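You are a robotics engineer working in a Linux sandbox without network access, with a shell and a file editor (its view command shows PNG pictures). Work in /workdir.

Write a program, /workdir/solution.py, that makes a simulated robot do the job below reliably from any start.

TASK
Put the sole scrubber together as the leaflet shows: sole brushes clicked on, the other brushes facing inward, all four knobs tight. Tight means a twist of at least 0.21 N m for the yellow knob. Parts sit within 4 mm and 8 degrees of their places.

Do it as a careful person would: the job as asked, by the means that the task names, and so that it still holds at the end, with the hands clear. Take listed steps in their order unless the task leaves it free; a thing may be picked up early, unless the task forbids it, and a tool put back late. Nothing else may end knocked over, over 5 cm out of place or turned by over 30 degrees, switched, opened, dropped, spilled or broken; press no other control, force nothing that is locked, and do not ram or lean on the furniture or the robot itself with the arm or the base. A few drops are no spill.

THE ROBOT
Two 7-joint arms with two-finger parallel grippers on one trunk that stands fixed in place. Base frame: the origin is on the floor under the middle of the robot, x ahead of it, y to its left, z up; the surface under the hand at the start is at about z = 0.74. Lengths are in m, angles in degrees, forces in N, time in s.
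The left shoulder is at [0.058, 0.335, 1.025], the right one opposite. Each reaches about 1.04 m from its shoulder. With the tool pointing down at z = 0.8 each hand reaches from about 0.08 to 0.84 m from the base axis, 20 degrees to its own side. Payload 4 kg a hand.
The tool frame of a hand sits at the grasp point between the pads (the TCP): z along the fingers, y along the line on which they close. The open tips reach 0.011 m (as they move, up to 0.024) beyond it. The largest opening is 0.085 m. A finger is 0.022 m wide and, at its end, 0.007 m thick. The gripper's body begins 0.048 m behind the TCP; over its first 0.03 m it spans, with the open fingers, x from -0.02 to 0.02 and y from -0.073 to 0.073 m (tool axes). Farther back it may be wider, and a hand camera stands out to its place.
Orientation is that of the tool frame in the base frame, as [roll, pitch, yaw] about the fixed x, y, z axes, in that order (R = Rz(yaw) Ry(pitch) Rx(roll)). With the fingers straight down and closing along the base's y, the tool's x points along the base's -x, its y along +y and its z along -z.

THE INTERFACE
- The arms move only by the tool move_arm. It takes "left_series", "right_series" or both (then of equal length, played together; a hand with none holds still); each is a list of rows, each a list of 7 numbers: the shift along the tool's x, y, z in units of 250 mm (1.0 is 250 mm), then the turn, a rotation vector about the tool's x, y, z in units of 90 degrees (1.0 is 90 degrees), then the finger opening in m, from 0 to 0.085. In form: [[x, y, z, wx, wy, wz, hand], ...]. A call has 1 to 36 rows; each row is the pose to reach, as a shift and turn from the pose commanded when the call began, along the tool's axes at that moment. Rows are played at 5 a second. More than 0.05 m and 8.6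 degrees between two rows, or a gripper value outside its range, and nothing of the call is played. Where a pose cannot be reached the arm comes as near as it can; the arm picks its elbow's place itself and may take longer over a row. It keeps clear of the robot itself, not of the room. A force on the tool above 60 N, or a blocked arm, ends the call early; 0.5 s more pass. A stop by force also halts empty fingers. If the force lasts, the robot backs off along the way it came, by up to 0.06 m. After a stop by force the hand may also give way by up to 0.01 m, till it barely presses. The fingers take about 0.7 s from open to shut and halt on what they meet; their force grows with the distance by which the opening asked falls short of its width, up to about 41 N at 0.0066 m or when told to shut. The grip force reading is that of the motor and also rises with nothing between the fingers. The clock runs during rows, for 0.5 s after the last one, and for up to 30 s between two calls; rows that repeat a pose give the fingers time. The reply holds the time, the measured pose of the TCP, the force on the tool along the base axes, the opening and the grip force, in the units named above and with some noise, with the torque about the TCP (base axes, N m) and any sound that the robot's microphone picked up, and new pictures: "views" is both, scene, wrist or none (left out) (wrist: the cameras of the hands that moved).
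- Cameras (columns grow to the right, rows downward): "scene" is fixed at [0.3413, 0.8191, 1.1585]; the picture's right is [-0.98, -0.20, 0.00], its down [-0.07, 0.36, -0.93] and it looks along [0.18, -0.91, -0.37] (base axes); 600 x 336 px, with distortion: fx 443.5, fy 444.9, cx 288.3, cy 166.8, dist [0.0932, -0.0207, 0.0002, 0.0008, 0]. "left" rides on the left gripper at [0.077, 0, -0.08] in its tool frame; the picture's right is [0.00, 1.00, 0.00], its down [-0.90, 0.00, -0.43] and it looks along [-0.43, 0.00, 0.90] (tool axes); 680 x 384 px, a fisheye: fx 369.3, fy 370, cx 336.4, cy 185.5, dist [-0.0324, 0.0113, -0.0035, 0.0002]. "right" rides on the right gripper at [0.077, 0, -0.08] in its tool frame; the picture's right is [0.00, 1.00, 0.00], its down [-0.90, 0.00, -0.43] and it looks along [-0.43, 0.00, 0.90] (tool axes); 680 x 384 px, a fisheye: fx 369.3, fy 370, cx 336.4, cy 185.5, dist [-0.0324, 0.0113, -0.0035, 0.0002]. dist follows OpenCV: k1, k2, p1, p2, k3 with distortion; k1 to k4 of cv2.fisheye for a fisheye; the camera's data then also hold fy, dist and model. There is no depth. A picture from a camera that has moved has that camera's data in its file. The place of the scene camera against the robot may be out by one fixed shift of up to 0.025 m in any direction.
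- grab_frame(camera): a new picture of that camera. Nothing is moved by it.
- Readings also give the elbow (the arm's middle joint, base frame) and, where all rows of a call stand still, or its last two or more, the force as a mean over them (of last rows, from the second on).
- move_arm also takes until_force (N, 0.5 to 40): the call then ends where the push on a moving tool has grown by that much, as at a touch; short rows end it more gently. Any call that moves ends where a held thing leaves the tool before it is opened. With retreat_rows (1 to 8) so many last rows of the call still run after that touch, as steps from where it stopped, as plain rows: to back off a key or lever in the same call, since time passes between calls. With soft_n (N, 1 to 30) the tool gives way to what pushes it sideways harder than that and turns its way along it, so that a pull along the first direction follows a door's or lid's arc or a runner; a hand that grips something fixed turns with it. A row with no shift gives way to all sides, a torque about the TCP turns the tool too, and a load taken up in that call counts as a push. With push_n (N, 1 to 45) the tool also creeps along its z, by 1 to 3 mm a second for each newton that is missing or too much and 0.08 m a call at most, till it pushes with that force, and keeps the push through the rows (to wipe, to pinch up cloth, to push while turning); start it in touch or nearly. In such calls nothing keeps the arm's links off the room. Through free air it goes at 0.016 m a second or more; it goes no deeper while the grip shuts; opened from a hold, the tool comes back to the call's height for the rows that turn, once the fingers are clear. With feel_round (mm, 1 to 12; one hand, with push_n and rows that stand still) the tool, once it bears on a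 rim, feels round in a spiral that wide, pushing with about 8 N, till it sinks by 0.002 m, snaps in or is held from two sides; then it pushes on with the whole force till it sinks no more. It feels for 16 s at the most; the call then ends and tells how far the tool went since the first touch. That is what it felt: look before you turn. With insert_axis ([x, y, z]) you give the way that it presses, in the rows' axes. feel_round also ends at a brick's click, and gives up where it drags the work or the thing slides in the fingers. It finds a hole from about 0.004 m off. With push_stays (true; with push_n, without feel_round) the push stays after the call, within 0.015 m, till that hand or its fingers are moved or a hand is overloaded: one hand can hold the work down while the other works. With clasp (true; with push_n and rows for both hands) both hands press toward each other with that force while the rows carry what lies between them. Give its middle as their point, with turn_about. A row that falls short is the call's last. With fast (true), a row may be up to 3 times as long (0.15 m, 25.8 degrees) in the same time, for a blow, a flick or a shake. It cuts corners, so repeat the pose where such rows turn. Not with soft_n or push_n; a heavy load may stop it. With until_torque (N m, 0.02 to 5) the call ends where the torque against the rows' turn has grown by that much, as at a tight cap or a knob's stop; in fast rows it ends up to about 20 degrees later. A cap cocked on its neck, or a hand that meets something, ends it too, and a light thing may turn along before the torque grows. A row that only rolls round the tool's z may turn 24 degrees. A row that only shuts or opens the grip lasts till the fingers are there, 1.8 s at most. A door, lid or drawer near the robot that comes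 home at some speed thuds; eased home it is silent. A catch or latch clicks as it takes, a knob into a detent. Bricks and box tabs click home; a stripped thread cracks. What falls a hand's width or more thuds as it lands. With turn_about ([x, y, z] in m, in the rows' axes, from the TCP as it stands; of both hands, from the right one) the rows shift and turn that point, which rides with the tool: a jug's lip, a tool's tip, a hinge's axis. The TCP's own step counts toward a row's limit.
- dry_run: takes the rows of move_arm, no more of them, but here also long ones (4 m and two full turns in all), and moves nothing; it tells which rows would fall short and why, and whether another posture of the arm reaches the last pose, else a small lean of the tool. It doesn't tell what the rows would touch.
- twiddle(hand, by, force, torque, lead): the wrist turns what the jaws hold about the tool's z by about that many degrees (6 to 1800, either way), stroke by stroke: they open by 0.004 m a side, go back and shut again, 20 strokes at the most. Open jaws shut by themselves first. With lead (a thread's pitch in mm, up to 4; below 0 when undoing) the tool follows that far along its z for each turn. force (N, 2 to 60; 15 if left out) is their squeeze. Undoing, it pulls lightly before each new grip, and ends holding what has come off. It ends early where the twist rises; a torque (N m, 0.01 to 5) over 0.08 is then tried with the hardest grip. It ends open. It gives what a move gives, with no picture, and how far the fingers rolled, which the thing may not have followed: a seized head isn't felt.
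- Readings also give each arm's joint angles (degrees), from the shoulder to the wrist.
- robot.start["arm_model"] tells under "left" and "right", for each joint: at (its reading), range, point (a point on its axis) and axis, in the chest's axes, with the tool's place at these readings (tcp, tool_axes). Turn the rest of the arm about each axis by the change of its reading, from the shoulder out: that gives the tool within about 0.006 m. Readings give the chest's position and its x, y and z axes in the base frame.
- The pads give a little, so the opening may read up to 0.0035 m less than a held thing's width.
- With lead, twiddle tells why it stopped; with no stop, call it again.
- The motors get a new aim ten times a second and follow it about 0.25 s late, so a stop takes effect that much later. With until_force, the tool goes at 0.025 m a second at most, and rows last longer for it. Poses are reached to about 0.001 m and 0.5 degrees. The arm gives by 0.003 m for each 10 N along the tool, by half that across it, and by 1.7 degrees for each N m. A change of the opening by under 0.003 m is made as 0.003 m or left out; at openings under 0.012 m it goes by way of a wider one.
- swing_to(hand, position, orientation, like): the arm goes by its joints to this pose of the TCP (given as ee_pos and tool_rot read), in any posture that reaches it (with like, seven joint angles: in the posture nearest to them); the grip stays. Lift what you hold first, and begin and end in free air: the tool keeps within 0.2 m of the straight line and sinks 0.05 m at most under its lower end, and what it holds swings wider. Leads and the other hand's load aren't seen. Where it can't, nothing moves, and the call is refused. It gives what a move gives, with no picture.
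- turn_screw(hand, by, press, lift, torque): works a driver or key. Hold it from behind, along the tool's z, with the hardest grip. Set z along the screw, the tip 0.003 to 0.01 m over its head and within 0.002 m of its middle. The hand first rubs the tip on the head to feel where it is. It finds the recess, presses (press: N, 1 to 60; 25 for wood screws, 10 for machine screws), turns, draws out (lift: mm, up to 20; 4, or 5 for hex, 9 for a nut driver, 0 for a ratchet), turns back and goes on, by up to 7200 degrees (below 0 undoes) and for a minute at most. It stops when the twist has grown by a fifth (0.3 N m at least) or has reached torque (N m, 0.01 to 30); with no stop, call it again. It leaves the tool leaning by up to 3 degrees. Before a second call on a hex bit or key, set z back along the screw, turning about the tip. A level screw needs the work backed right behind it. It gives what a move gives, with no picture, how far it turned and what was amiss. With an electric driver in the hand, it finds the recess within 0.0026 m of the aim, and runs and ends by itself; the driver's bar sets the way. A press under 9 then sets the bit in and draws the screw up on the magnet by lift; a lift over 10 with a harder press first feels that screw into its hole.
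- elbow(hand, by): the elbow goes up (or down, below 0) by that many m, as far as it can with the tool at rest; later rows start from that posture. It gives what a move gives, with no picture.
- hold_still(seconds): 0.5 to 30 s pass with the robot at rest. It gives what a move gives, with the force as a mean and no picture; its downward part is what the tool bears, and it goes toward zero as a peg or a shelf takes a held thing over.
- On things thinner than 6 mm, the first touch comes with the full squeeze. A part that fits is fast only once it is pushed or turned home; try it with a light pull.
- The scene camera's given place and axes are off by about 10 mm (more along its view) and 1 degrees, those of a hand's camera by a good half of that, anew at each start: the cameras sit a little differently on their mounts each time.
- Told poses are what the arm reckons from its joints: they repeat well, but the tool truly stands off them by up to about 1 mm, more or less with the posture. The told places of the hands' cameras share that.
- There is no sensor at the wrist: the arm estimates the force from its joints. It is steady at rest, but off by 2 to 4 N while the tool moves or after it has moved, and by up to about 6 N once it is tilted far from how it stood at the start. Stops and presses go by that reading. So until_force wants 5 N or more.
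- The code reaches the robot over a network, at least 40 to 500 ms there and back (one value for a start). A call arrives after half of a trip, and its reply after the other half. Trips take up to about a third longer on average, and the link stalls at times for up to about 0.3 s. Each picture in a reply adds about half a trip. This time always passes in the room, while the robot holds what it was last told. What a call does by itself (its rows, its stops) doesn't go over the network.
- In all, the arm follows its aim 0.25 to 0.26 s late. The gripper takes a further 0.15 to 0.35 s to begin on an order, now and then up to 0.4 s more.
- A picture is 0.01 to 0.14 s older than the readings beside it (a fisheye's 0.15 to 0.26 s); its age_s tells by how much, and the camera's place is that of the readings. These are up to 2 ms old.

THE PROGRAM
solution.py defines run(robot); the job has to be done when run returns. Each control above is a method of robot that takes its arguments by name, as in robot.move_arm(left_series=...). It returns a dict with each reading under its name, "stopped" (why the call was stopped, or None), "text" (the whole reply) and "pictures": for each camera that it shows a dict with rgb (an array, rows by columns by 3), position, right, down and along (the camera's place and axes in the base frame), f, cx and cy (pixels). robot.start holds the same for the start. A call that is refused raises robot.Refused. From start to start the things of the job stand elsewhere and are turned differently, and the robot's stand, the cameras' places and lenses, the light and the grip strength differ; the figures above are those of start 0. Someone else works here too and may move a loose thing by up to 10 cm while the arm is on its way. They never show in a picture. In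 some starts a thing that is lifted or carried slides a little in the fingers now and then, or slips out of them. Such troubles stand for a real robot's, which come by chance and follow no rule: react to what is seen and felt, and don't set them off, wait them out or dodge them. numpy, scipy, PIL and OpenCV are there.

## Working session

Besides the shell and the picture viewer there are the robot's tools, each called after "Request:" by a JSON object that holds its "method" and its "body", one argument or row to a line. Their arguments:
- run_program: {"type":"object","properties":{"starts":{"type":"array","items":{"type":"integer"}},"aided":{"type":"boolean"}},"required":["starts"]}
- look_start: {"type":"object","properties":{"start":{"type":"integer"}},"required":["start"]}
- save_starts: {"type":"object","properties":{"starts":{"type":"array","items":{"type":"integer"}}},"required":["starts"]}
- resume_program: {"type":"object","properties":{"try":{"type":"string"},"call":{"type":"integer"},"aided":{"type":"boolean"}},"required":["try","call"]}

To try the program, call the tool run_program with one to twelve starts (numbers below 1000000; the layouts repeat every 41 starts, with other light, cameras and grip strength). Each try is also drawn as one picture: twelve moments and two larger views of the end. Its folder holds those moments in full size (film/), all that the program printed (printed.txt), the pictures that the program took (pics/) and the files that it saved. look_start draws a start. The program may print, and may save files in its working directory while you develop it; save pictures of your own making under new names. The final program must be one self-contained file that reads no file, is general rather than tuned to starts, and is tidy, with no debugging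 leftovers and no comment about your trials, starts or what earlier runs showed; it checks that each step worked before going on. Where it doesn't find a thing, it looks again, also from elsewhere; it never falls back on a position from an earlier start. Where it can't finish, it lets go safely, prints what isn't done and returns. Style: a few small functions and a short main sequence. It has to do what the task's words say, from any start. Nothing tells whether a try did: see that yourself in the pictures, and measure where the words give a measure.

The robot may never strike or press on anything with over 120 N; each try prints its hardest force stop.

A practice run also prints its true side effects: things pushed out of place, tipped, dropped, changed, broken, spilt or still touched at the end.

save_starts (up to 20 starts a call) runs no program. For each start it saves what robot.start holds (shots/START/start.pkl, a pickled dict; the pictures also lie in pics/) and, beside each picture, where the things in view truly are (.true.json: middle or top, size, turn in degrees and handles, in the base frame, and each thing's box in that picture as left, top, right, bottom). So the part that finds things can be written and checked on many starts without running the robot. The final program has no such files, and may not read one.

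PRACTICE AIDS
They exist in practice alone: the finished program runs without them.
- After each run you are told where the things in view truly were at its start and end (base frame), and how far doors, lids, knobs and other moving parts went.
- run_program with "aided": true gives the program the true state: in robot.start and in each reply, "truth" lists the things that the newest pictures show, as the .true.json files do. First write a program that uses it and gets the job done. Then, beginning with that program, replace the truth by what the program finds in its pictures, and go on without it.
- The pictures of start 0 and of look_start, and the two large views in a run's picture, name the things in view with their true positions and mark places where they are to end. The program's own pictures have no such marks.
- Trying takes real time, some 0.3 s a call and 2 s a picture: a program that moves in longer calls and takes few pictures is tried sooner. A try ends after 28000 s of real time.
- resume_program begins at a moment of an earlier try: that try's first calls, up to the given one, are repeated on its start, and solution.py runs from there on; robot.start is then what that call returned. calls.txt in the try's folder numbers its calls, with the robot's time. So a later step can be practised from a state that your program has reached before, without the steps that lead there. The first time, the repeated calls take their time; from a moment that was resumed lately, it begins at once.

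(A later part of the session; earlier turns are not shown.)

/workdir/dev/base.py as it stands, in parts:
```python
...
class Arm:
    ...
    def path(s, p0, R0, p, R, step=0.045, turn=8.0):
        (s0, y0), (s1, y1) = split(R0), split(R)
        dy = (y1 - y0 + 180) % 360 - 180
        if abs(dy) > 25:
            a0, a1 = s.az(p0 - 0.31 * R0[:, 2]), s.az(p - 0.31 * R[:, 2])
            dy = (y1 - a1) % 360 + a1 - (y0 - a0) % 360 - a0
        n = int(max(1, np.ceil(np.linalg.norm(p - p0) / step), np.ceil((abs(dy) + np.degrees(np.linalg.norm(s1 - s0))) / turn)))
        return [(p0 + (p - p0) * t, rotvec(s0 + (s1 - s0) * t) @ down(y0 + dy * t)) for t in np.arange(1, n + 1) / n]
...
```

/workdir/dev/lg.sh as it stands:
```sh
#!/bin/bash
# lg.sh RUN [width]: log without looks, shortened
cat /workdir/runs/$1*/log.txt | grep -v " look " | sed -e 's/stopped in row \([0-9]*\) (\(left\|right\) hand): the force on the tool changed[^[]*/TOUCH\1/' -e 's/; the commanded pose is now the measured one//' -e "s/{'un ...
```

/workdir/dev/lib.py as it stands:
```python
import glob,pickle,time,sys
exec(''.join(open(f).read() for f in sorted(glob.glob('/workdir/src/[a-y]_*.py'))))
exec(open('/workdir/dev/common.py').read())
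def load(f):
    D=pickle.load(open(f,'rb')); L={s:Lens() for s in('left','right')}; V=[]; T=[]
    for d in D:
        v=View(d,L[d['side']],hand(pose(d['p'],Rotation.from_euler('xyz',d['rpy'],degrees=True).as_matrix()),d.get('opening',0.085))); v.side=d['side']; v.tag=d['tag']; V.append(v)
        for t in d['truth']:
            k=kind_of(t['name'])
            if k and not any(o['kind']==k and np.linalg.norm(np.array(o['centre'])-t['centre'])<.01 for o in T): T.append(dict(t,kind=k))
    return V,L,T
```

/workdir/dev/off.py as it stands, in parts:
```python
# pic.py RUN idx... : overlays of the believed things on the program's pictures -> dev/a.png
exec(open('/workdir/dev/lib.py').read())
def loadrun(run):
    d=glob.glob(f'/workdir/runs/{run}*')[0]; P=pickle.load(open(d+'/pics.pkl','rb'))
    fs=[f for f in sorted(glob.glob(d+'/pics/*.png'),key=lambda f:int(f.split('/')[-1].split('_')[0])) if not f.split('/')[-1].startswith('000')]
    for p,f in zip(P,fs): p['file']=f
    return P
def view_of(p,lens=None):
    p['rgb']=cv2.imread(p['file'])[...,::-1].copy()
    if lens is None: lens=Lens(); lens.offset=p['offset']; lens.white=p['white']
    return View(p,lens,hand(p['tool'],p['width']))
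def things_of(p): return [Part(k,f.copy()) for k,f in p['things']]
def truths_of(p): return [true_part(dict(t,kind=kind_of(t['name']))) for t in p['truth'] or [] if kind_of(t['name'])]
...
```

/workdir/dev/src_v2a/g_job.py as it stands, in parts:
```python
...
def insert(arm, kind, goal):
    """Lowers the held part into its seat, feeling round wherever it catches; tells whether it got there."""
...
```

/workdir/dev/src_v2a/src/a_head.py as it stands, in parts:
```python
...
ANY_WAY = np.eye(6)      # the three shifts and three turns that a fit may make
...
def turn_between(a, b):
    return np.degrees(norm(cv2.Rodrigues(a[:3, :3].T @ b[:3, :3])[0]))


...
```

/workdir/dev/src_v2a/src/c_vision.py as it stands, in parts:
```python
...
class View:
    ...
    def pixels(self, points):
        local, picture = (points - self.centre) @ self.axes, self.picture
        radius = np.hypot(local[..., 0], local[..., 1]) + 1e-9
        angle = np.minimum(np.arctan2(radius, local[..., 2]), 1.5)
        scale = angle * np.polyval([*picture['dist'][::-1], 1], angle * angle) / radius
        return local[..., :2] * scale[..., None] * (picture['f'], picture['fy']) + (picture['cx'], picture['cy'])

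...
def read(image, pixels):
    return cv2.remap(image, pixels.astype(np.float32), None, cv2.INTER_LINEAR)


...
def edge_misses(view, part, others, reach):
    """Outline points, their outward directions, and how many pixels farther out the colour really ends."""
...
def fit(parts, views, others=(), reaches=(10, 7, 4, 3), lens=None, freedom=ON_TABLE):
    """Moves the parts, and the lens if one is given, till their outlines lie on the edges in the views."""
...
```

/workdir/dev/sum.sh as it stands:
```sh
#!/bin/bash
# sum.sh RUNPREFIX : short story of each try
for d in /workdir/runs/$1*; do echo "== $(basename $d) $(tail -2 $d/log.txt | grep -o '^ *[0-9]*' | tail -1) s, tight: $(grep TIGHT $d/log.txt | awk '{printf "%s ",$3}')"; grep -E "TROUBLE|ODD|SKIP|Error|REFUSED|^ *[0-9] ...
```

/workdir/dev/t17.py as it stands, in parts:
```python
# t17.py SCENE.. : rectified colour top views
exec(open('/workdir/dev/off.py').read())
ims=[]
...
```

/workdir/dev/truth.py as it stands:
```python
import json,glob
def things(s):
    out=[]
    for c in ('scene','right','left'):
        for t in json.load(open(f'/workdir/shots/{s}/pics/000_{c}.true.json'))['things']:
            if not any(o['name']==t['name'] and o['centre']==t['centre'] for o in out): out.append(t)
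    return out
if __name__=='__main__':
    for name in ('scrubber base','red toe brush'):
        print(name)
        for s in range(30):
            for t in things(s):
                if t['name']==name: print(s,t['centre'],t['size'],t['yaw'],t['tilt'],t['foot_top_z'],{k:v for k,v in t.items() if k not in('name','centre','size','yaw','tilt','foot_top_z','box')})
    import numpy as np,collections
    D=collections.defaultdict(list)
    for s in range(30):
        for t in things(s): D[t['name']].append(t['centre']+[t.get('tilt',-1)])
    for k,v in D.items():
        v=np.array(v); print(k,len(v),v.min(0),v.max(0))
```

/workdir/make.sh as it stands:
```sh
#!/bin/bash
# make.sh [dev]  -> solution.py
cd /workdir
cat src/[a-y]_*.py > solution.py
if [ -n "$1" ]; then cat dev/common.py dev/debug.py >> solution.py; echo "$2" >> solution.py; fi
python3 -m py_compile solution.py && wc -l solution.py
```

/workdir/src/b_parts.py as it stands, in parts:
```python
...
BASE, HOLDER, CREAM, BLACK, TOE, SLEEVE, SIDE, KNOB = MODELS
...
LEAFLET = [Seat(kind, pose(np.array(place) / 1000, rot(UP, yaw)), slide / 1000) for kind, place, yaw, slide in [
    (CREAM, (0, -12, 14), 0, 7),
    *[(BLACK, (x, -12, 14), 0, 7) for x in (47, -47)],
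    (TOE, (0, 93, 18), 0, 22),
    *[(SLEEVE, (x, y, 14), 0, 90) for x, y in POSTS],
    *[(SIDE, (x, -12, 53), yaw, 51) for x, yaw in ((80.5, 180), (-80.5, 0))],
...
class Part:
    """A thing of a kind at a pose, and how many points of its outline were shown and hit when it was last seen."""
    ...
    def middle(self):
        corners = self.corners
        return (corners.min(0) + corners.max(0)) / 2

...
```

```bash
cd /workdir && python3 - <<'EOF'
import sys; sys.path.insert(0,'dev')
from truth import things
print([(s,[t['tilt'] for t in things(s) if 'toe' in t['name'] and 'holder' not in t['name']][:1]) for s in range(30)])
EOF
grep -h "hand_over\|straddle\|mount toe" runs/023_start0/log.txt runs/024_start1/log.txt runs/024_start13/log.txt
```

```text
[(0, [90]), (1, [90]), (2, [90]), (3, [90]), (4, [90]), (5, [0]), (6, [0]), (7, [65]), (8, [0]), (9, [90]), (10, [92]), (11, [0]), (12, [0]), (13, [92]), (14, [92]), (15, [90]), (16, [90]), (17, [0]), (18, [90]), (19, [0]), (20, [0]), (21, [0]), (22, [0]), (23, [42]), (24, [90]), (25, [0]), (26, [0]), (27, [90]), (28, [0]), (29, [90])]
   214 straddle left toe brush
   229 hand_over left
   257 mount toe brush
   391 straddle right toe brush
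   405 hand_over right
   428 mount toe brush
   324 straddle left toe brush
   338 hand_over left
   362 mount toe brush
```

```bash
cd /workdir && ./make.sh dev "ATTEMPTS=6"
```

```text
1526 solution.py
```

Request:
{"method": "run_program", "body": {
  "starts": [23,4,6,15],
  "aided": true
}}

```text
start 23: the program ran to its end; ended at 1670 s after 638 calls; force stops 0; side effects: none; picture: runs/030_start23/film.png
truly, at the start (base frame, m): scrubber base middle [0.681, -0.072, 0.792], turned -88.0 degrees; red toe brush middle [0.588, 0.211, 0.77], turned 112.0 degrees; blue side brush middle [0.779, -0.238, 0.76], turned -84.0 degrees; blue side brush middle [0.817, -0.369, 0.76], turned -164.0 degrees; spacer sleeve middle [0.598, 0.085, 0.759], turned -122.0 degrees; spacer sleeve middle [0.829, -0.044, 0.759], turned 63.0 degrees; spacer sleeve middle [0.476, 0.109, 0.759], turned 135.0 degrees; spacer sleeve middle [0.667, -0.223, 0.759], turned -171.0 degrees; black sole brush middle [0.732, 0.103, 0.758], turned -95.0 degrees; cream sole brush middle [0.709, 0.253, 0.758], turned -89.0 degrees; black sole brush middle [0.749, 0.187, 0.758], turned -86.0 degrees; yellow knob middle [0.527, 0.111, 0.75], turned -60.0 degrees; yellow knob middle [0.501, 0.197, 0.75], turned -61.0 degrees; yellow knob middle [0.514, 0.017, 0.75], turned 85.0 degrees; yellow knob middle [0.512, -0.205, 0.75], turned 88.0 degrees; lace spool middle [0.635, -0.54, 0.752], turned 90.0 degrees
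truly, at the end (base frame, m): scrubber base middle [0.648, -0.056, 0.792], turned -93.0 degrees; red toe brush middle [0.731, -0.059, 0.8], turned -92.0 degrees; blue side brush middle [0.675, -0.297, 0.76], turned 150.0 degrees; blue side brush middle [0.817, -0.369, 0.76], turned -164.0 degrees; spacer sleeve middle [0.692, 0.037, 0.773], turned -37.0 degrees; spacer sleeve middle [0.58, -0.147, 0.773], turned -118.0 degrees; spacer sleeve middle [0.589, 0.042, 0.773], turned 44.0 degrees; spacer sleeve middle [0.684, -0.152, 0.773], turned 66.0 degrees; black sole brush middle [0.634, -0.102, 0.772], turned -93.0 degrees; cream sole brush middle [0.636, -0.055, 0.772], turned -93.0 degrees; black sole brush middle [0.638, -0.008, 0.772], turned -93.0 degrees; yellow knob middle [0.527, 0.111, 0.75], turned -60.0 degrees; yellow knob middle [0.501, 0.197, 0.75], turned -61.0 degrees; yellow knob middle [0.598, -0.26, 0.75], turned -30.0 degrees; yellow knob middle [0.512, -0.205, 0.75], turned 88.0 degrees; brown carton right bottom flap middle [0.558, 0.57, 0.744], turned to -0.0 degrees (shut 90.0, open 0.0)
truly, parts that move: brown carton right bottom flap turns from 90 (shut) to 0 (open) degrees: -0 at the start, -0 to -0 on the way, -0 at the end; brown carton back bottom flap turns from 90 (shut) to 0 (open) degrees: 0 at the start, 0 to 0 on the way, 0 at the end
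the base is not where it was
the toe brush sits askew
the base is not where it was
the base is not where it was
the base is not where it was
the base is not where it was
Not done: side brush, side brush, knob, knob, knob, knob

start 4: the program ran to its end; ended at 628 s after 228 calls; force stops 1, the hardest at 63 N; side effects: sc sole0 is still touched; picture: runs/030_start4/film.png
truly, at the start (base frame, m): scrubber base middle [0.679, -0.021, 0.792], turned -89.0 degrees; red toe brush middle [0.528, 0.191, 0.756], turned 130.0 degrees; blue side brush middle [0.708, -0.246, 0.76], turned 85.0 degrees; blue side brush middle [0.553, -0.344, 0.76], turned 172.0 degrees; spacer sleeve middle [0.554, -0.202, 0.759], turned 177.0 degrees; spacer sleeve middle [0.637, 0.297, 0.759], turned -29.0 degrees; spacer sleeve middle [0.48, -0.08, 0.759], turned 44.0 degrees; spacer sleeve middle [0.623, -0.177, 0.759], turned -156.0 degrees; black sole brush middle [0.764, 0.145, 0.758], turned 89.0 degrees; cream sole brush middle [0.744, 0.265, 0.758], turned -93.0 degrees; black sole brush middle [0.737, 0.195, 0.758], turned -90.0 degrees; yellow knob middle [0.466, -0.003, 0.75], turned 15.0 degrees; yellow knob middle [0.491, 0.063, 0.75], turned 104.0 degrees; yellow knob middle [0.499, -0.169, 0.75], turned 10.0 degrees; yellow knob middle [0.481, -0.268, 0.75], turned 155.0 degrees
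truly, at the end (base frame, m): scrubber base middle [0.655, -0.025, 0.792], turned -90.0 degrees; red toe brush middle [0.528, 0.191, 0.756], turned 130.0 degrees; blue side brush middle [0.708, -0.246, 0.76], turned 85.0 degrees; blue side brush middle [0.553, -0.344, 0.76], turned 172.0 degrees; spacer sleeve middle [0.554, -0.202, 0.759], turned 177.0 degrees; spacer sleeve middle [0.637, 0.297, 0.759], turned -29.0 degrees; spacer sleeve middle [0.48, -0.08, 0.759], turned 44.0 degrees; spacer sleeve middle [0.623, -0.177, 0.759], turned -156.0 degrees; black sole brush middle [0.533, -0.047, 0.995], turned 90.0 degrees; cream sole brush middle [0.643, -0.025, 0.772], turned -90.0 degrees; black sole brush middle [0.643, 0.022, 0.772], turned -90.0 degrees; yellow knob middle [0.466, -0.003, 0.75], turned 15.0 degrees; yellow knob middle [0.491, 0.063, 0.75], turned 104.0 degrees; yellow knob middle [0.499, -0.169, 0.75], turned 10.0 degrees; yellow knob middle [0.481, -0.268, 0.75], turned 155.0 degrees
truly, parts that move: brown carton right bottom flap turns from 90 (shut) to 0 (open) degrees: -0 at the start, -0 to -0 on the way, -0 at the end
the black sole brush slipped out of the fingers
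the right arm was stopped in row 3 (right hand): the force on the tool passed its limit at 63 N (the readings are from after the stop); the commanded pose is now the measured one
there is no room to put the black sole brush down
there is no room to put the black sole brush down
there is no room to put the black sole brush down
there is no room to put the black sole brush down
there is no room to put the black sole brush down
there is no room to put the black sole brush down
there is no room to put the black sole brush down
Not done: black sole brush, toe brush, sleeve, sleeve, sleeve, sleeve, side brush, side brush, knob, knob, knob, knob

start 6: the program ran to its end; ended at 645 s after 245 calls; force stops 0; side effects: sc sole0 is still touched; picture: runs/030_start6/film.png
truly, at the start (base frame, m): scrubber base middle [0.636, -0.016, 0.792], turned -89.0 degrees; red toe brush middle [0.515, 0.164, 0.782], turned 180.0 degrees; blue side brush middle [0.537, -0.3, 0.76], turned -78.0 degrees; blue side brush middle [0.72, -0.22, 0.76], turned 50.0 degrees; spacer sleeve middle [0.518, -0.191, 0.759], turned -90.0 degrees; spacer sleeve middle [0.456, 0.039, 0.759], turned -127.0 degrees; spacer sleeve middle [0.481, -0.053, 0.759], turned 79.0 degrees; spacer sleeve middle [0.476, 0.117, 0.759], turned 0.0 degrees; black sole brush middle [0.717, 0.149, 0.758], turned -82.0 degrees; cream sole brush middle [0.706, 0.283, 0.758], turned -72.0 degrees; black sole brush middle [0.68, 0.215, 0.758], turned -92.0 degrees; yellow knob middle [0.424, -0.054, 0.75], turned -146.0 degrees; yellow knob middle [0.429, 0.168, 0.75], turned 176.0 degrees; yellow knob middle [0.601, -0.179, 0.75], turned 154.0 degrees; yellow knob middle [0.802, -0.074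, 0.75], turned 153.0 degrees; red tape gun middle [0.597, 0.424, 0.769], turned 10.0 degrees
truly, at the end (base frame, m): scrubber base middle [0.636, -0.016, 0.792], turned -89.0 degrees; red toe brush middle [0.515, 0.164, 0.782], turned 180.0 degrees; blue side brush middle [0.537, -0.3, 0.76], turned -78.0 degrees; blue side brush middle [0.72, -0.22, 0.76], turned 50.0 degrees; spacer sleeve middle [0.518, -0.191, 0.759], turned -90.0 degrees; spacer sleeve middle [0.456, 0.039, 0.759], turned -127.0 degrees; spacer sleeve middle [0.481, -0.053, 0.759], turned 79.0 degrees; spacer sleeve middle [0.476, 0.117, 0.759], turned 0.0 degrees; black sole brush middle [0.531, -0.052, 1.003], turned 90.0 degrees; cream sole brush middle [0.624, -0.017, 0.772], turned -90.0 degrees; black sole brush middle [0.623, 0.03, 0.772], turned -89.0 degrees; yellow knob middle [0.424, -0.054, 0.75], turned -146.0 degrees; yellow knob middle [0.429, 0.168, 0.75], turned 176.0 degrees; yellow knob middle [0.601, -0.179, 0.75], turned 154.0 degrees; yellow knob middle [0.802, -0.074, 0.75], turned 153.0 degrees
truly, parts that move: brown carton right bottom flap turns from 90 (shut) to 0 (open) degrees: -0 at the start, -0 to -0 on the way, -0 at the end
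the black sole brush slipped out of the fingers
the black sole brush does not go into its place
there is no room to put the black sole brush down
there is no room to put the black sole brush down
there is no room to put the black sole brush down
there is no room to put the black sole brush down
there is no room to put the black sole brush down
there is no room to put the black sole brush down
there is no room to put the black sole brush down
Not done: black sole brush, toe brush, sleeve, sleeve, sleeve, sleeve, side brush, side brush, knob, knob, knob, knob

start 15: the program ran to its end; ended at 1345 s after 602 calls; force stops 0; side effects: none; picture: runs/030_start15/film.png
truly, at the start (base frame, m): scrubber base middle [0.668, -0.073, 0.792], turned -100.0 degrees; red toe brush middle [0.494, 0.242, 0.756], turned -90.0 degrees; blue side brush middle [0.658, -0.248, 0.76], turned -93.0 degrees; blue side brush middle [0.728, -0.392, 0.76], turned 25.0 degrees; spacer sleeve middle [0.594, 0.241, 0.759], turned -101.0 degrees; spacer sleeve middle [0.46, 0.056, 0.759], turned 127.0 degrees; spacer sleeve middle [0.455, -0.304, 0.759], turned 43.0 degrees; spacer sleeve middle [0.469, -0.355, 0.759], turned -73.0 degrees; black sole brush middle [0.677, 0.107, 0.758], turned -90.0 degrees; cream sole brush middle [0.699, 0.214, 0.758], turned -87.0 degrees; black sole brush middle [0.724, 0.162, 0.758], turned -86.0 degrees; yellow knob middle [0.475, -0.117, 0.75], turned 180.0 degrees; yellow knob middle [0.418, 0.218, 0.75], turned -55.0 degrees; yellow knob middle [0.502, -0.237, 0.75], turned 149.0 degrees; yellow knob middle [0.452, 0.001, 0.75], turned -135.0 degrees; red tape gun middle [0.597, 0.374, 0.769], turned 10.0 degrees
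truly, at the end (base frame, m): scrubber base middle [0.623, -0.055, 0.792], turned -102.0 degrees; red toe brush middle [0.705, -0.072, 0.8], turned -102.0 degrees; blue side brush middle [0.638, -0.26, 0.76], turned -90.0 degrees; blue side brush middle [0.595, -0.131, 0.813], turned 78.0 degrees; spacer sleeve middle [0.682, 0.029, 0.773], turned -173.0 degrees; spacer sleeve middle [0.581, 0.05, 0.773], turned 114.0 degrees; spacer sleeve middle [0.642, -0.156, 0.773], turned -1.0 degrees; spacer sleeve middle [0.54, -0.134, 0.773], turned 95.0 degrees; black sole brush middle [0.602, -0.099, 0.772], turned -102.0 degrees; cream sole brush middle [0.612, -0.053, 0.772], turned -102.0 degrees; black sole brush middle [0.622, -0.007, 0.772], turned -102.0 degrees; yellow knob middle [0.475, -0.117, 0.75], turned 180.0 degrees; yellow knob middle [0.418, 0.218, 0.75], turned -55.0 degrees; yellow knob middle [0.502, -0.237, 0.75], turned 149.0 degrees; yellow knob middle [0.452, 0.001, 0.75], turned -135.0 degrees; brown carton right bottom flap middle [0.508, 0.57, 0.744], turned to -0.0 degrees (shut 90.0, open 0.0)
truly, parts that move: brown carton right bottom flap turns from 90 (shut) to 0 (open) degrees: -0 at the start, -0 to -0 on the way, -0 at the end; brown carton back bottom flap turns from 90 (shut) to 0 (open) degrees: 0 at the start, 0 to 0 on the way, 0 at the end
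the base is not where it was
the base is not where it was
the base is not where it was
the base is not where it was
the base is not where it was
the base is not where it was
Not done: side brush, knob, knob, knob, knob
```

```bash
cd /workdir; dev/sum.sh 030
```

```text
== 030_start15   1345 s, tight: 
 ODD red toe brush [0.494, 0.242, 0.756] yaw -90.0 tilt 90
 94 drag_base
 246 hand_over left
 300 CHECK toe brush moved 0.0 -1.3,-0.7,0.5 y-1 t0 m0.32/92 AGAINST
 524 CHECK base moved 0.0 -1.4,-1.0,0.0 y-1 t0 m0.36/117 AGAINST
 524 TROUBLE the base is not where it was
 682 CHECK base moved 0.0 -0.5,-0.8,0.0 y-0 t0 m0.31/121 AGAINST
 682 TROUBLE the base is not where it was
 841 CHECK base moved 0.0 -0.6,-0.8,0.0 y-0 t0 m0.34/123 AGAINST
 841 TROUBLE the base is not where it was
 1000 CHECK base moved 0.0 -0.5,-0.8,0.0 y-0 t0 m0.33/120 AGAINST
 1000 TROUBLE the base is not where it was
 1156 CHECK base moved 0.0 -0.8,-0.9,0.0 y-0 t0 m0.31/121 AGAINST
 1156 TROUBLE the base is not where it was
 1314 CHECK base moved 0.0 -0.7,-0.8,0.0 y-0 t0 m0.34/123 AGAINST
 1314 TROUBLE the base is not where it was
== 030_start23   1670 s, tight: 
 ODD red toe brush [0.588, 0.211, 0.77] yaw 112.0 tilt 42
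 101 relocate knob base
 149 drag_base
 292 relocate sleeve base
 333 relocate toe brush base
 436 CHECK toe brush moved 0.0 -1.0,1.0,-2.0 y-0 t0 m0.35/124 AGAINST
 436 CHECK base moved 0.0 1.1,1.3,0.0 y1 t0 m0.27/48 AGAINST
 436 TROUBLE the base is not where it was
 661 TROUBLE the toe brush sits askew
 1073 CHECK base moved 0.0 1.2,0.1,0.0 y1 t0 m0.44/142 AGAINST
 1073 TROUBLE the base is not where it was
 1268 CHECK base moved 0.0 0.8,-0.2,0.0 y0 t0 m0.43/157 AGAINST
 1268 TROUBLE the base is not where it was
 1276 CHECK side brush moved 0.0 1.0,-0.5,0.4 y0 t1 m0.14/130 AGAINST
 1451 CHECK base moved 0.0 0.8,-0.2,0.0 y0 t0 m0.43/156 AGAINST
 1451 TROUBLE the base is not where it was
 1459 CHECK side brush moved 0.0 0.5,-0.6,0.5 y-0 t-0 m0.17/130 AGAINST
 1635 CHECK base moved 0.0 0.8,-0.0,0.0 y0 t0 m0.41/157 AGAINST
 1635 TROUBLE the base is not where it was
 1643 CHECK side brush moved 0.0 0.1,-0.8,0.3 y-0 t1 m0.19/111 AGAINST
== 030_start4    628 s, tight: 
 ODD red toe brush [0.528, 0.191, 0.756] yaw 130.0 tilt 90
 101 drag_base
 232 TROUBLE the black sole brush slipped out of the fingers
 ODD red toe brush [0.528, 0.191, 0.756] yaw 130.0 tilt 90 
 ODD black sole brush [0.76, 0.118, 0.754] yaw -96.0 tilt 96
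 419 hand_over left
 524 TROUBLE the right arm was stopped in row 3 (right hand): the force on the tool passed its limit at 63 N (the readin
 535 TROUBLE there is no room to put the black sole brush down
 550 TROUBLE there is no room to put the black sole brush down
 566 TROUBLE there is no room to put the black sole brush down
 581 TROUBLE there is no room to put the black sole brush down
 596 TROUBLE there is no room to put the black sole brush down
 612 TROUBLE there is no room to put the black sole brush down
 628 TROUBLE there is no room to put the black sole brush down
== 030_start6    645 s, tight: 
 158 TROUBLE the black sole brush slipped out of the fingers
 ODD black sole brush [0.71, 0.179, 0.754] yaw 98.0 tilt 96
 307 hand_over left
 537 TROUBLE the black sole brush does not go into its place
 546 TROUBLE there is no room to put the black sole brush down
 562 TROUBLE there is no room to put the black sole brush down
 579 TROUBLE there is no room to put the black sole brush down
 595 TROUBLE there is no room to put the black sole brush down
 612 TROUBLE there is no room to put the black sole brush down
 628 TROUBLE there is no room to put the black sole brush down
 645 TROUBLE there is no room to put the black sole brush down
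```

```bash
cd /workdir && grep -B3 "base moved.*AGAINST" runs/030_start15/log.txt | grep look | head -1;  grep -B4 "base moved.*AGAINST" runs/030_start23/log.txt | grep look | head -3; dev/lg.sh 030_start15 150 | awk '$1>=505 && $1<=526'; dev/lg.sh 030_start4 150 | awk '$1>=395 && $1<=536' | grep -v swing
```

```text
   524    #278 look r pic57
   436    #190 look l pic36
  1073    #437 look r pic101
  1268    #501 look r pic121
 505 #264 r [0.5942, -0.1307, 0.8253] [180, 3, -13] w 0.0592 F [0, -2, 0] 
 506 #265 r [0.5941, -0.1309, 0.8764] [180, 3, -13] w 0.0592 F [1, -1, -1] 
 508 #266 r [0.5943, -0.1304, 0.9497] [180, 2, -13] w 0.0592 F [0, -3, 1] 
 508 fill_next_seat
 508 CHOSE side brush [ 0.657 -0.249 0.76 ] right p0 right p0 cost 1.3
 508 pick side brush
 510 #267 swing r [0.6561, -0.2489, 0.9487] [180, 0, -3] w 0.0592 F [0, -2, 0] 
 510 CHECK side brush moved 0.6 -1.8,-0.5,0.0 y0 t-1 m0.94/194 
 512 #269 r [0.6563, -0.2477, 0.8758] [-180, 0, -3] w 0.0592 F [1, -2, 0] 
 513 #270 r [0.6564, -0.2487, 0.8279] [180, 0, -3] w 0.0592 F [0, -2, 2] 
 513 CHECK side brush moved 0.7 -1.3,-0.9,0.0 y0 t-1 m0.89/190 
 514 #272 r [0.6563, -0.249, 0.812] [180, 0, -3] w 0.0592 F [1, -3, 1] 
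 517 #273 r uf6 [0.6568, -0.2485, 0.7723] [-180, 0, -3] w 0.0592 F [-1, -1, 0] 
 518 #274 r [0.6568, -0.2485, 0.7728] [-180, 0, -3] w 0.05 F [-2, -1, 1] 
 520 #275 r [0.6571, -0.2482, 0.8905] [-180, 0, -3] w 0.05 F [1, -2, 0] 
 521 #276 r [0.6568, -0.2486, 0.9624] [-180, 0, -3] w 0.05 F [2, -3, -1] 
 521 mount side brush
 524 #277 swing r [0.6275, 0.0255, 0.9631] [180, 0, -12] w 0.05 F [-1, -3, -1] 
 524 CHECK base moved 0.0 -1.4,-1.0,0.0 y-1 t0 m0.36/117 AGAINST
 524 TROUBLE the base is not where it was
 524 free_hands
 524 put_down right base
 524 show right
 404 CHECK black sole brush moved 1.7 -0.3,0.6,-0.1 y0 t0 m0.58/96 
 407 #145 l [0.7843, 0.1109, 0.8838] [-174, -20, -8] w 0.0492 F [1, 0, 1] 
 408 #146 l [0.7836, 0.11, 0.8223] [-174, -20, -8] w 0.0492 F [0, -2, 1] 
 408 CHECK black sole brush moved 0.5 -0.8,0.6,-0.1 y-0 t0 m0.48/67 
 410 #148 l [0.7883, 0.1108, 0.8074] [-174, -20, -8] w 0.0492 F [0, -2, 1] 
 413 #149 l uf6 [0.8025, 0.1144, 0.7715] [-174, -20, -8] w 0.0492 F [1, -1, 2] 
 416 #150 l [0.8025, 0.1144, 0.7718] [-174, -20, -8] w 0.036 F [0, -1, 4] 
 418 #151 l [0.8032, 0.114, 0.8881] [-174, -20, -8] w 0.036 F [1, -1, -1] 
 419 #152 l [0.8027, 0.1142, 0.9614] [-174, -20, -8] w 0.036 F [0, -2, 1] 
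 419 hand_over left
 419 show left
 427 CHECK black sole brush moved 6.6 5.1,-1.2,-0.5 y0 t-0 m0.88/114 
 427 INHAND before 1.4,2.3,3.7 y-4 t-0 m0.48/67 TAKEN
 435 #158 r [0.36, -0.4999, 1.1001] [-180, 0, -30] w 0.0376 F [1, 0, -2] 
 438 CHECK black sole brush moved 14.6 -0.2,10.7,-7.8 y0 t0 m0.80/93 
 441 #161 r [0.5458, -0.0838, 1.0861] [-137, 11, -12] w 0.0376 F [0, -2, 0] 
 441 CHECK black sole brush moved 6.7 -0.5,4.5,-5.3 y0 t0 m0.82/78 
 443 #163 r [0.5451, -0.0513, 1.0493] [-138, 11, -12] w 0.0376 F [0, -1, -2] 
 443 CHECK black sole brush moved 0.3 -0.5,4.2,-5.3 y0 t0 m0.73/77 
 445 #165 r [0.545, -0.041, 1.0377] [-137, 11, -12] w 0.0376 F [0, 0, 0] 
 448 #166 r uf6 [0.546, -0.0135, 1.0093] [-138, 11, -12] w 0.0376 F [0, -2, 2] 
 450 #167 r [0.5463, -0.014, 1.0093] [-138, 11, -12] w 0.028 F [-1, -1, 1] 
 451 #168 l [0.6054, -0.0015, 1.0013] [137, 6, 7] w 0.0504 F [2, 0, 3] 
 454 #169 l [0.6054, 0.0331, 1.0379] [137, 6, 7] w 0.0504 F [1, -3, 4] 
 456 #170 l [0.6049, 0.1675, 1.0741] [137, 6, 7] w 0.0504 F [1, -1, 2] 
 456 mount black sole brush
 463 CHECK base moved 0.4 -0.6,-0.4,0.0 y-0 t0 m0.75/155 
 466 #174 r [0.6303, -0.071, 0.8851] [-180, -10, 1] w 0.028 F [1, -1, 0] 
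 468 #175 r [0.6308, -0.071, 0.803] [180, -10, 1] w 0.028 F [1, -1, 0] 
 468 CHECK black sole brush moved 21.3 22.1,0.7,-2.8 y0 t0 m1.00/27 
 468 INHAND before 1.2,0.3,-6.4 y0 t0 m0.73/77 TAKEN
 468 CHECK base moved 0.2 -0.6,-0.7,0.0 y-0 t0 m0.90/77 
 469 #177 r [0.6172, -0.0718, 0.7988] [-180, -10, 2] w 0.028 F [14, 0, 0] 
 470 #178 r [0.6132, -0.0722, 0.7998] [-180, -10, 1] w 0.028 F [20, 1, 4] 
 470 click_on right
 472 #179 r uf6 [0.6134, -0.0724, 0.7994] [180, -10, 1] w 0.028 F [1, 0, 0] TOUCH3
 474 #180 r {'push_n': 30} [0.6157, -0.0721, 0.7846] [180, -10, 1] w 0.028 F [-1, -4, 14] 
 475 #181 r uf6 [0.6155, -0.0726, 0.785] [180, -10, 1] w 0.028 F [2, -2, 1] TOUCH3
 492 #182 r {'push_n': 30, 'feel_round': 5} [0.6202, -0.0751, 0.7839] [-180, -10, 5] w 0.028 F [2, 1, 8] ['the right tool went since the first touch: 
 494 #183 r uf6 [0.6189, -0.0757, 0.7839] [-180, -10, 5] w 0.028 F [0, -1, 3] TOUCH2
 495 #184 r {'push_n': 30} [0.6189, -0.076, 0.7837] [-180, -11, 5] w 0.028 F [-9, -6, 28] 
 497 #185 r [0.619, -0.076, 0.7838] [-180, -10, 5] w 0.028 F [1, -1, 4] 
 498 #186 r [0.6182, -0.0768, 0.7957] [180, -10, 5] w 0.028 F [0, -2, 0] 
 498 show right
 500 #187 r [0.618, -0.0773, 0.8819] [180, -10, 5] w 0.028 F [-1, -1, 0] 
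 502 #188 r [0.6182, -0.077, 0.9555] [180, -10, 5] w 0.028 F [0, -1, -1] 
 509 CHECK black sole brush moved 9.1 29.5,2.8,-4.4 y0 t0 m0.59/64 
 509 INHAND before 20.5,4.4,-6.3 y0 t0 m0.73/77 TAKEN
 517 CHECK base moved 2.2 -0.5,0.4,0.0 y-0 t0 m0.77/159 
 519 #195 r [0.5978, -0.0716, 0.8819] [-180, -11, 0] w 0.028 F [0, -1, 0] 
 521 #196 r [0.5971, -0.0698, 0.8039] [179, -12, -1] w 0.028 F [-8, 0, 16] 
 522 #197 r [0.5971, -0.0699, 0.8037] [179, -11, -1] w 0.028 F [-14, -2, 31] 
 522 CHECK black sole brush moved 27.3 4.3,-0.2,-4.3 y0 t0 m0.96/28 
 522 INHAND before 31.0,-0.5,1.1 y0 t0 m0.73/77 TAKEN
 522 CHECK base moved 0.1 -0.5,0.3,0.0 y-0 t0 m0.74/102 
 524 #199 r [0.5987, -0.0706, 0.8035] [178, -11, -2] w 0.028 F [-3, 0, 6] stopped in row 3 (right hand): the force on the tool passed its limit at 63 
 524 TROUBLE the right arm was stopped in row 3 (right hand): the force on the tool passed its limit at 63 N (the readings are from after the stop)
 524 free_hands
 526 #200 r [0.5995, -0.0706, 0.8812] [178, -11, -2] w 0.028 F [1, -1, -2] 
 527 #201 r [0.5994, -0.0711, 0.9558] [178, -11, -2] w 0.028 F [0, -1, -1] 
 527 put_down right base
 527 show right
 535 CHECK black sole brush moved 5.1 0.8,0.4,0.3 y-0 t0 m0.84/69 
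 535 INHAND before 2.4,3.5,-3.4 y-0 t0 m0.73/77 TAKEN
 535 TROUBLE there is no room to put the black sole brush down
 535 free_hands
 535 put_down right base
 535 show right
```

```bash
cd /workdir && grep " look " runs/030_start4/log.txt | awk '$1>=400 && $1<=540' | tr '\n' ';' | tr -s ' '; python3 - <<'EOF'
exec(open('/workdir/dev/off.py').read())
ims=[]
for run,i in (('030_start15',57),('030_start23',36),('030_start23',101),('030_start23',121)):
    P=loadrun(run); v=view_of(P[i]); T=things_of(P[i])
    im=cv2.resize(v.picture['rgb'][...,::-1],None,fx=1,fy=1).copy(); m=v.free<.5; im[m]=im[m]//2+40
    Pn,N,M=edge_misses(v,T[0],T,3)
    for u,m in zip(v.pixels(Pn),M): cv2.circle(im,tuple(np.round(u).astype(int)),1,(0,255,0) if abs(m)<2 else (0,0,255),-1)
    ims.append(im)
cv2.imwrite('dev/a.png',np.vstack([np.hstack(ims[:2]),np.hstack(ims[2:])]))
EOF
```

```text
 404 #144 look l pic41; 408 #147 look l pic42; 427 #155 look r pic43; 438 #160 look r pic44; 441 #162 look r pic45; 443 #164 look r pic46; 463 #173 look r pic47; 468 #176 look r pic48; 509 #191 look l pic49; 517 #194 look r pic50; 522 #198 look r pic51; 535 #204 look l pic52;
```

View /workdir/dev/a.png

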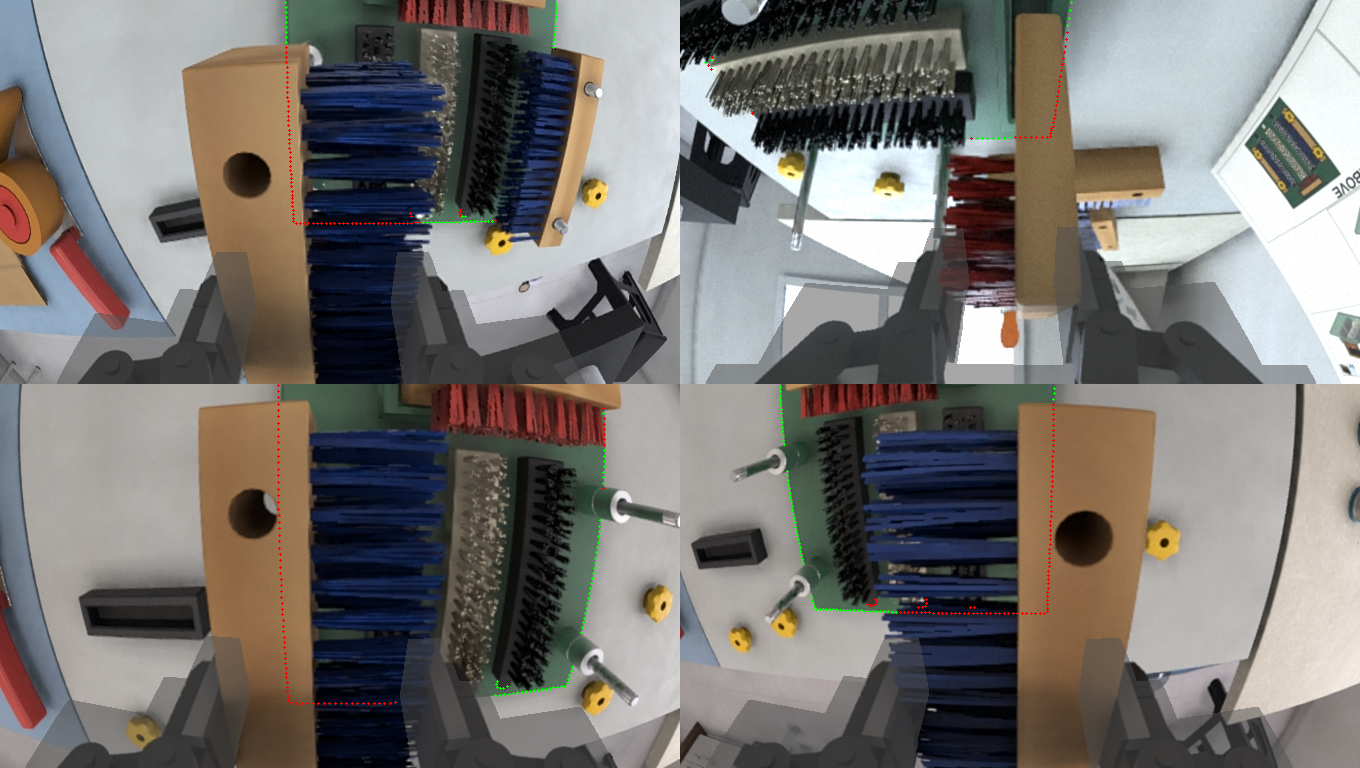

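```bash
cd /workdir && python3 dev/pic.py 030_start4 43 44 46 48 49 51 -r; dev/lg.sh 030_start6 150 | awk '$1>=300 && $1<=540' | grep -E "CHECK black|INHAND|show|click_on|push_n"
```

```text
 307 show left
 313 CHECK black sole brush moved 2.4 -0.1,0.3,-0.3 y-1 t-0 m0.86/74 
 313 INHAND before 2.2,0.8,0.3 y0 t-0 m0.52/65 TAKEN
 332 CHECK black sole brush moved 14.9 1.6,11.2,-7.7 y1 t1 m0.66/97 
 334 CHECK black sole brush moved 8.1 1.4,3.8,-4.3 y1 t1 m0.85/80 
 336 CHECK black sole brush moved 2.2 0.7,2.4,-2.7 y1 t1 m0.85/82 
 364 CHECK black sole brush moved 7.8 -8.5,-0.2,-4.2 y1 t0 m0.72/32 
 364 INHAND before -0.8,-0.1,-4.2 y1 t0 m0.85/82 TAKEN
 365 click_on right
 369 #150 r {'push_n': 30} [0.6207, -0.0638, 0.7849] [-180, 0, 1] w 0.0279 F [-9, -5, 29] 
 387 #152 r {'push_n': 30, 'feel_round': 5} [0.6173, -0.0578, 0.7774] [-180, 0, -1] w 0.0276 F [-2, -1, 7] ['the right tool went since the first touch
 390 #154 r {'push_n': 30} [0.6174, -0.0579, 0.7773] [-180, 0, -1] w 0.0276 F [-11, -7, 30] 
 393 show right
 402 CHECK black sole brush moved 13.8 1.3,-1.2,0.2 y-0 t-0 m0.71/62 
 402 INHAND before -7.6,5.7,-8.0 y-0 t-0 m0.85/82 TAKEN
 413 CHECK black sole brush moved 8.2 -6.6,-0.4,0.9 y0 t-1 m0.72/36 
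 413 INHAND before 1.6,-0.3,1.0 y0 t-1 m0.85/82 TAKEN
 414 click_on right
 417 #170 r {'push_n': 30} [0.6211, -0.0637, 0.7787] [-180, -2, 1] w 0.0276 F [-11, -6, 30] 
 436 #172 r {'push_n': 30, 'feel_round': 5} [0.624, -0.0575, 0.7777] [-180, -1, 1] w 0.0276 F [-5, 0, 6] ['the right tool went since the first touch: 
 438 #174 r {'push_n': 30} [0.6248, -0.0582, 0.7777] [180, -1, 1] w 0.0276 F [-12, -5, 28] 
 441 show right
 450 CHECK black sole brush moved 9.0 2.8,-0.6,1.1 y0 t-0 m0.65/62 
 450 INHAND before -5.9,0.2,0.1 y0 t-0 m0.85/82 TAKEN
 461 CHECK black sole brush moved 3.2 -1.1,0.3,0.3 y-0 t-1 m0.70/33 
 461 INHAND before 2.1,0.4,0.3 y-0 t-1 m0.85/82 TAKEN
 462 click_on right
 465 #190 r {'push_n': 30} [0.6147, -0.0644, 0.7773] [-180, 0, 1] w 0.0276 F [-12, -8, 29] 
 484 #192 r {'push_n': 30, 'feel_round': 5} [0.6179, -0.0591, 0.7777] [-180, 0, 1] w 0.0276 F [-3, 3, 5] ['the right tool went since the first touch: 
 486 #194 r {'push_n': 30} [0.6182, -0.0594, 0.7775] [180, 0, 1] w 0.0276 F [-12, -6, 28] 
 489 show right
 498 CHECK black sole brush moved 3.1 2.6,-0.8,1.1 y0 t-0 m0.71/63 
 498 INHAND before -0.3,-0.4,0.5 y0 t-0 m0.85/82 TAKEN
 509 CHECK black sole brush moved 0.9 2.7,0.4,1.0 y-0 t0 m0.70/33 
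 509 INHAND before 1.8,0.4,1.0 y-0 t0 m0.85/82 
 510 click_on right
 513 #210 r {'push_n': 30} [0.6106, -0.0641, 0.7773] [-180, 0, 1] w 0.0276 F [-12, -6, 29] 
 532 #212 r {'push_n': 30, 'feel_round': 5} [0.6105, -0.0575, 0.7775] [-180, 0, 1] w 0.0276 F [-5, -2, 8] ['the right tool went since the first touch:
 534 #214 r {'push_n': 30} [0.6116, -0.058, 0.7774] [-180, 0, 1] w 0.0276 F [-12, -6, 29] 
 540 show right
```

View /workdir/dev/a.png

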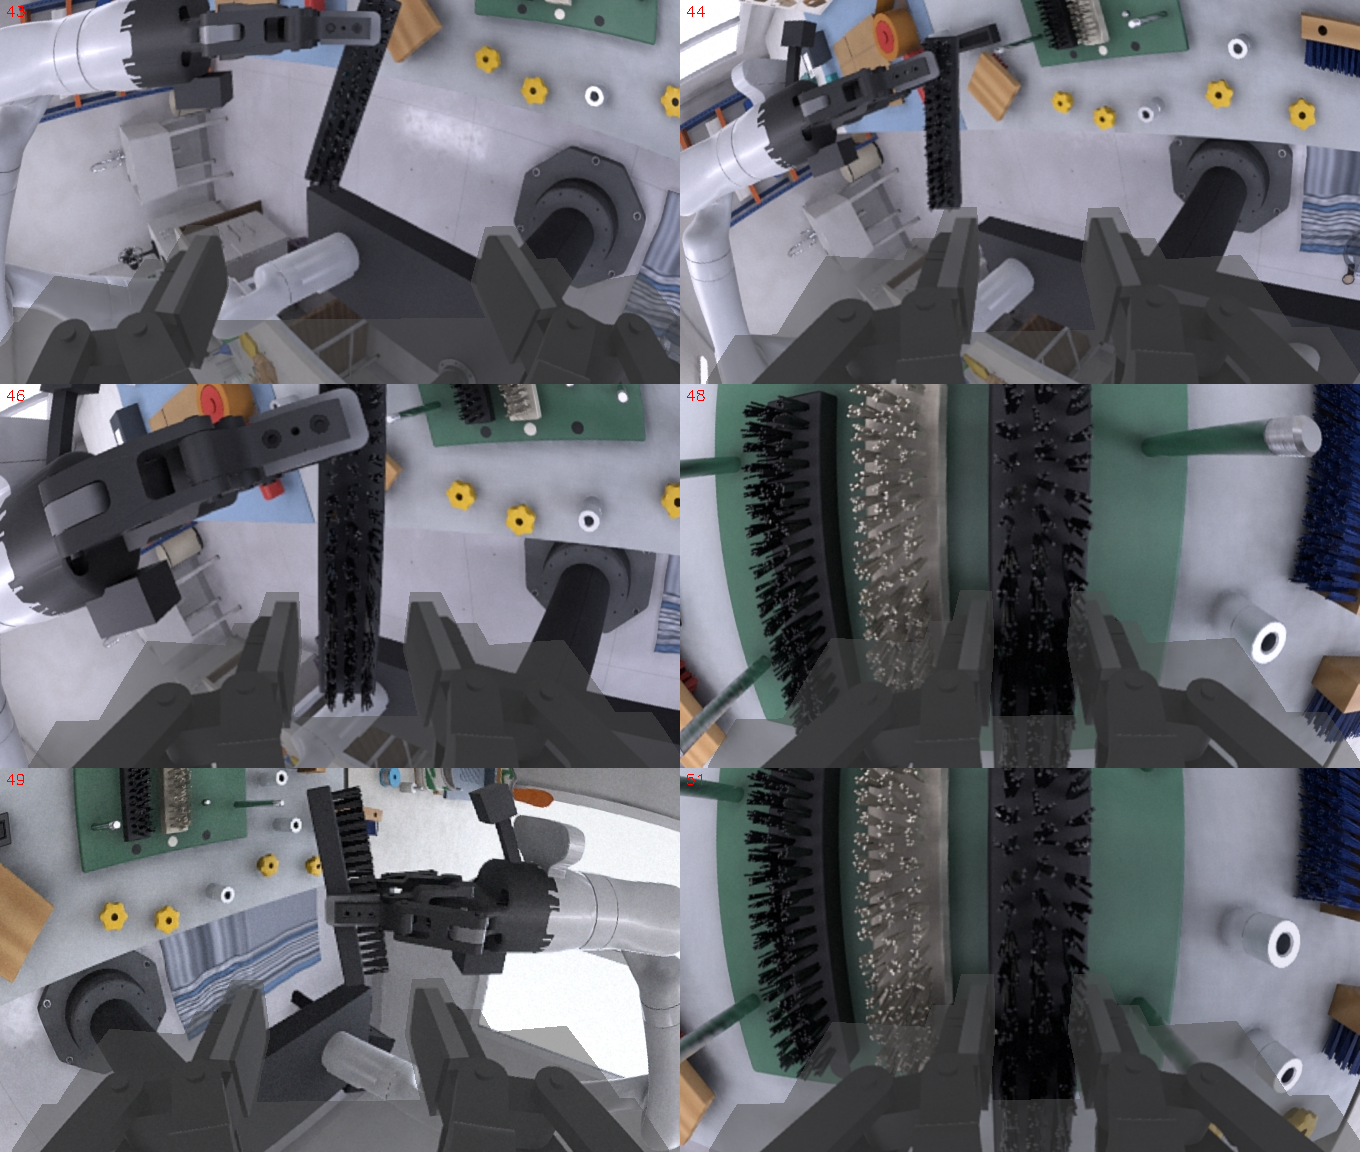

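```bash
cd /workdir && dev/lg.sh 030_start23 150 | awk '$1>=333 && $1<=900' | grep -E "CHECK toe|INHAND|show|SLID|push_n|TROUB|ODD|mount|pick|put_down|uf6|heard|toe brush \[" | head -50; grep " look " runs/030_start23/log.txt | awk '($1>=640 && $1<=662) || $1==1276 || $1==436'; grep " look " runs/030_start15/log.txt | awk '$1==300'
```

```text
 333 pick toe brush
 346 CHECK toe brush moved 0.3 1.6,0.3,-0.8 y-0 t1 m0.95/126 
 349 CHECK toe brush moved 0.2 1.5,0.3,-0.8 y-1 t1 m0.75/148 
 354 #155 l uf6 [0.5996, 0.2532, 0.7976] [136, -14, -55] w 0.0424 F [0, 0, 3] 
 360 put_down left base
 360 show left
 367 CHECK toe brush moved 1.1 0.5,1.5,-2.0 y0 t-0 m0.94/88 
 367 INHAND before -0.1,1.6,-1.9 y-0 t0 m0.75/148 
 388 #166 l uf6 [0.697, 0.1844, 0.8203] [180, -20, 90] w 0.032 F [0, 1, 0] TOUCH14
 394 CHOSE toe brush [0.697 0.22 0.786] left p42 left p42 cost 4.7
 394 pick toe brush
 398 CHECK toe brush moved 4.1 -0.2,5.1,4.0 y-1 t0 m0.94/81 
 402 CHECK toe brush moved 0.4 -0.5,4.7,4.0 y-0 t0 m0.64/140 
 406 #177 l uf6 [0.6977, 0.2321, 0.8225] [-180, 42, 90] w 0.044 F [-2, -1, 2] 
 412 mount toe brush
 412 show left
 421 CHECK toe brush moved 6.6 0.9,0.6,-1.1 y0 t0 m0.99/81 
 421 INHAND before 0.3,4.9,4.0 y0 t0 m0.64/140 TAKEN
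 436 CHECK toe brush moved 0.0 -1.0,1.0,-2.0 y-0 t0 m0.35/124 AGAINST
 436 INHAND before -1.0,1.0,-2.0 y-0 t0 m0.64/140 
 436 TROUBLE the base is not where it was
 440 put_down left base
 440 show left
 450 CHECK toe brush moved 1.1 1.6,0.2,-0.4 y0 t0 m1.00/80 
 450 INHAND before 2.5,-0.1,-0.8 y0 t0 m0.64/140 
 468 #200 l uf6 [0.6971, 0.1727, 0.8222] [180, 42, 90] w 0.032 F [-1, -2, 3] TOUCH14
 577 CHOSE toe brush [0.698 0.159 0.786] right p42 right p42 cost 4.4
 577 pick toe brush
 614 CHECK toe brush moved 1.2 -0.4,-0.8,4.0 y1 t0 m0.89/148 
 617 CHECK toe brush moved 0.4 -0.3,-0.4,4.0 y1 t0 m0.74/104 
 622 #250 r uf6 [0.6988, 0.1494, 0.8218] [180, -42, 91] w 0.0424 F [-2, 2, 1] 
 627 mount toe brush
 627 show right
 636 CHECK toe brush moved 4.3 0.2,0.3,0.1 y-0 t0 m0.67/143 
 636 INHAND before 2.7,-2.0,2.8 y-0 t0 m0.74/104 TAKEN
 649 CHECK toe brush moved 0.9 -0.7,-1.2,-1.4 y0 t0 m0.72/47 
 649 INHAND before -0.7,-0.5,-0.7 y0 t0 m0.74/104 
 652 #264 r uf6 [0.7329, -0.0703, 0.8618] [-180, -42, 87] w 0.032 F [-3, 4, 1] TOUCH6
 656 #265 r {'push_n': 8, 'feel_round': 5} [0.7313, -0.0702, 0.841] [-180, -42, 88] w 0.032 F [-1, 4, 1] stopped in row 4 (right hand): it sank and be
 658 #266 r uf6 [0.7313, -0.0702, 0.841] [-180, -42, 88] w 0.032 F [-1, 4, 1] TOUCH3
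 658 SLID toe brush True [-2.4 0.4 -0.5] turn 0.2
 661 TROUBLE the toe brush sits askew
 768 CHOSE toe brush [ 0.734 -0.062 0.801] right p20 right p20 cost 3.7
 768 pick toe brush
 807 CHECK toe brush moved 0.3 0.6,-0.3,0.2 y0 t2 m0.67/90 
 810 CHECK toe brush moved 0.1 0.6,-0.2,0.2 y0 t2 m0.74/124 
 815 #315 r uf6 [0.7316, -0.0664, 0.8384] [177, -20, 88] w 0.0419 F [0, 2, 2] 
 820 mount toe brush
 820 show right
 829 CHECK toe brush moved 0.5 0.2,-0.4,0.3 y0 t-1 m0.67/152 
   436    #190 look l pic36
   645    #259 look r pic57
   649    #262 look r pic58
   661    #269 look r pic59
  1276    #504 look l pic122
   300    #151 look r pic33
```

```bash
cd /workdir && python3 - <<'EOF'
exec(open('/workdir/dev/off.py').read())
ims=[]
for run,i,k in (('030_start23',59,TOE),('030_start23',122,SIDE),('030_start15',33,TOE),('030_start23',36,TOE)):
    P=loadrun(run); v=view_of(P[i]); T=[t for t in truths_of(P[i]) if t.kind==k]; t=max(T,key=lambda t:t.middle[2])
    im=v.picture['rgb'][...,::-1].copy(); m=v.free<.5; im[m]=im[m]//2+40
    Pn,N,M=edge_misses(v,t,things_of(P[i]),3)
    for u,m in zip(v.pixels(Pn),M): cv2.circle(im,tuple(np.round(u).astype(int)),1,(0,255,0) if abs(m)<2 else (0,0,255),-1)
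    ims.append(im)
    if i==59:
        b=things_of(P[i]); s=Part(TOE,b[0].frame@LEAFLET[3].frame); f0=s.frame; fit([s],[v],b,(20,14,9,5,3),freedom=ANY_WAY); print(s.match,s.shown,turn_between(f0,s.frame),err(s,P[i]['truth']))
cv2.imwrite('dev/a.png',np.vstack([np.hstack(ims[:2]),np.hstack(ims[2:])]))
EOF
```

```text
0.823076923076923 130 7.81618264520665 -5.2,-0.3,1.0 y1 t8 m0.82/130
```

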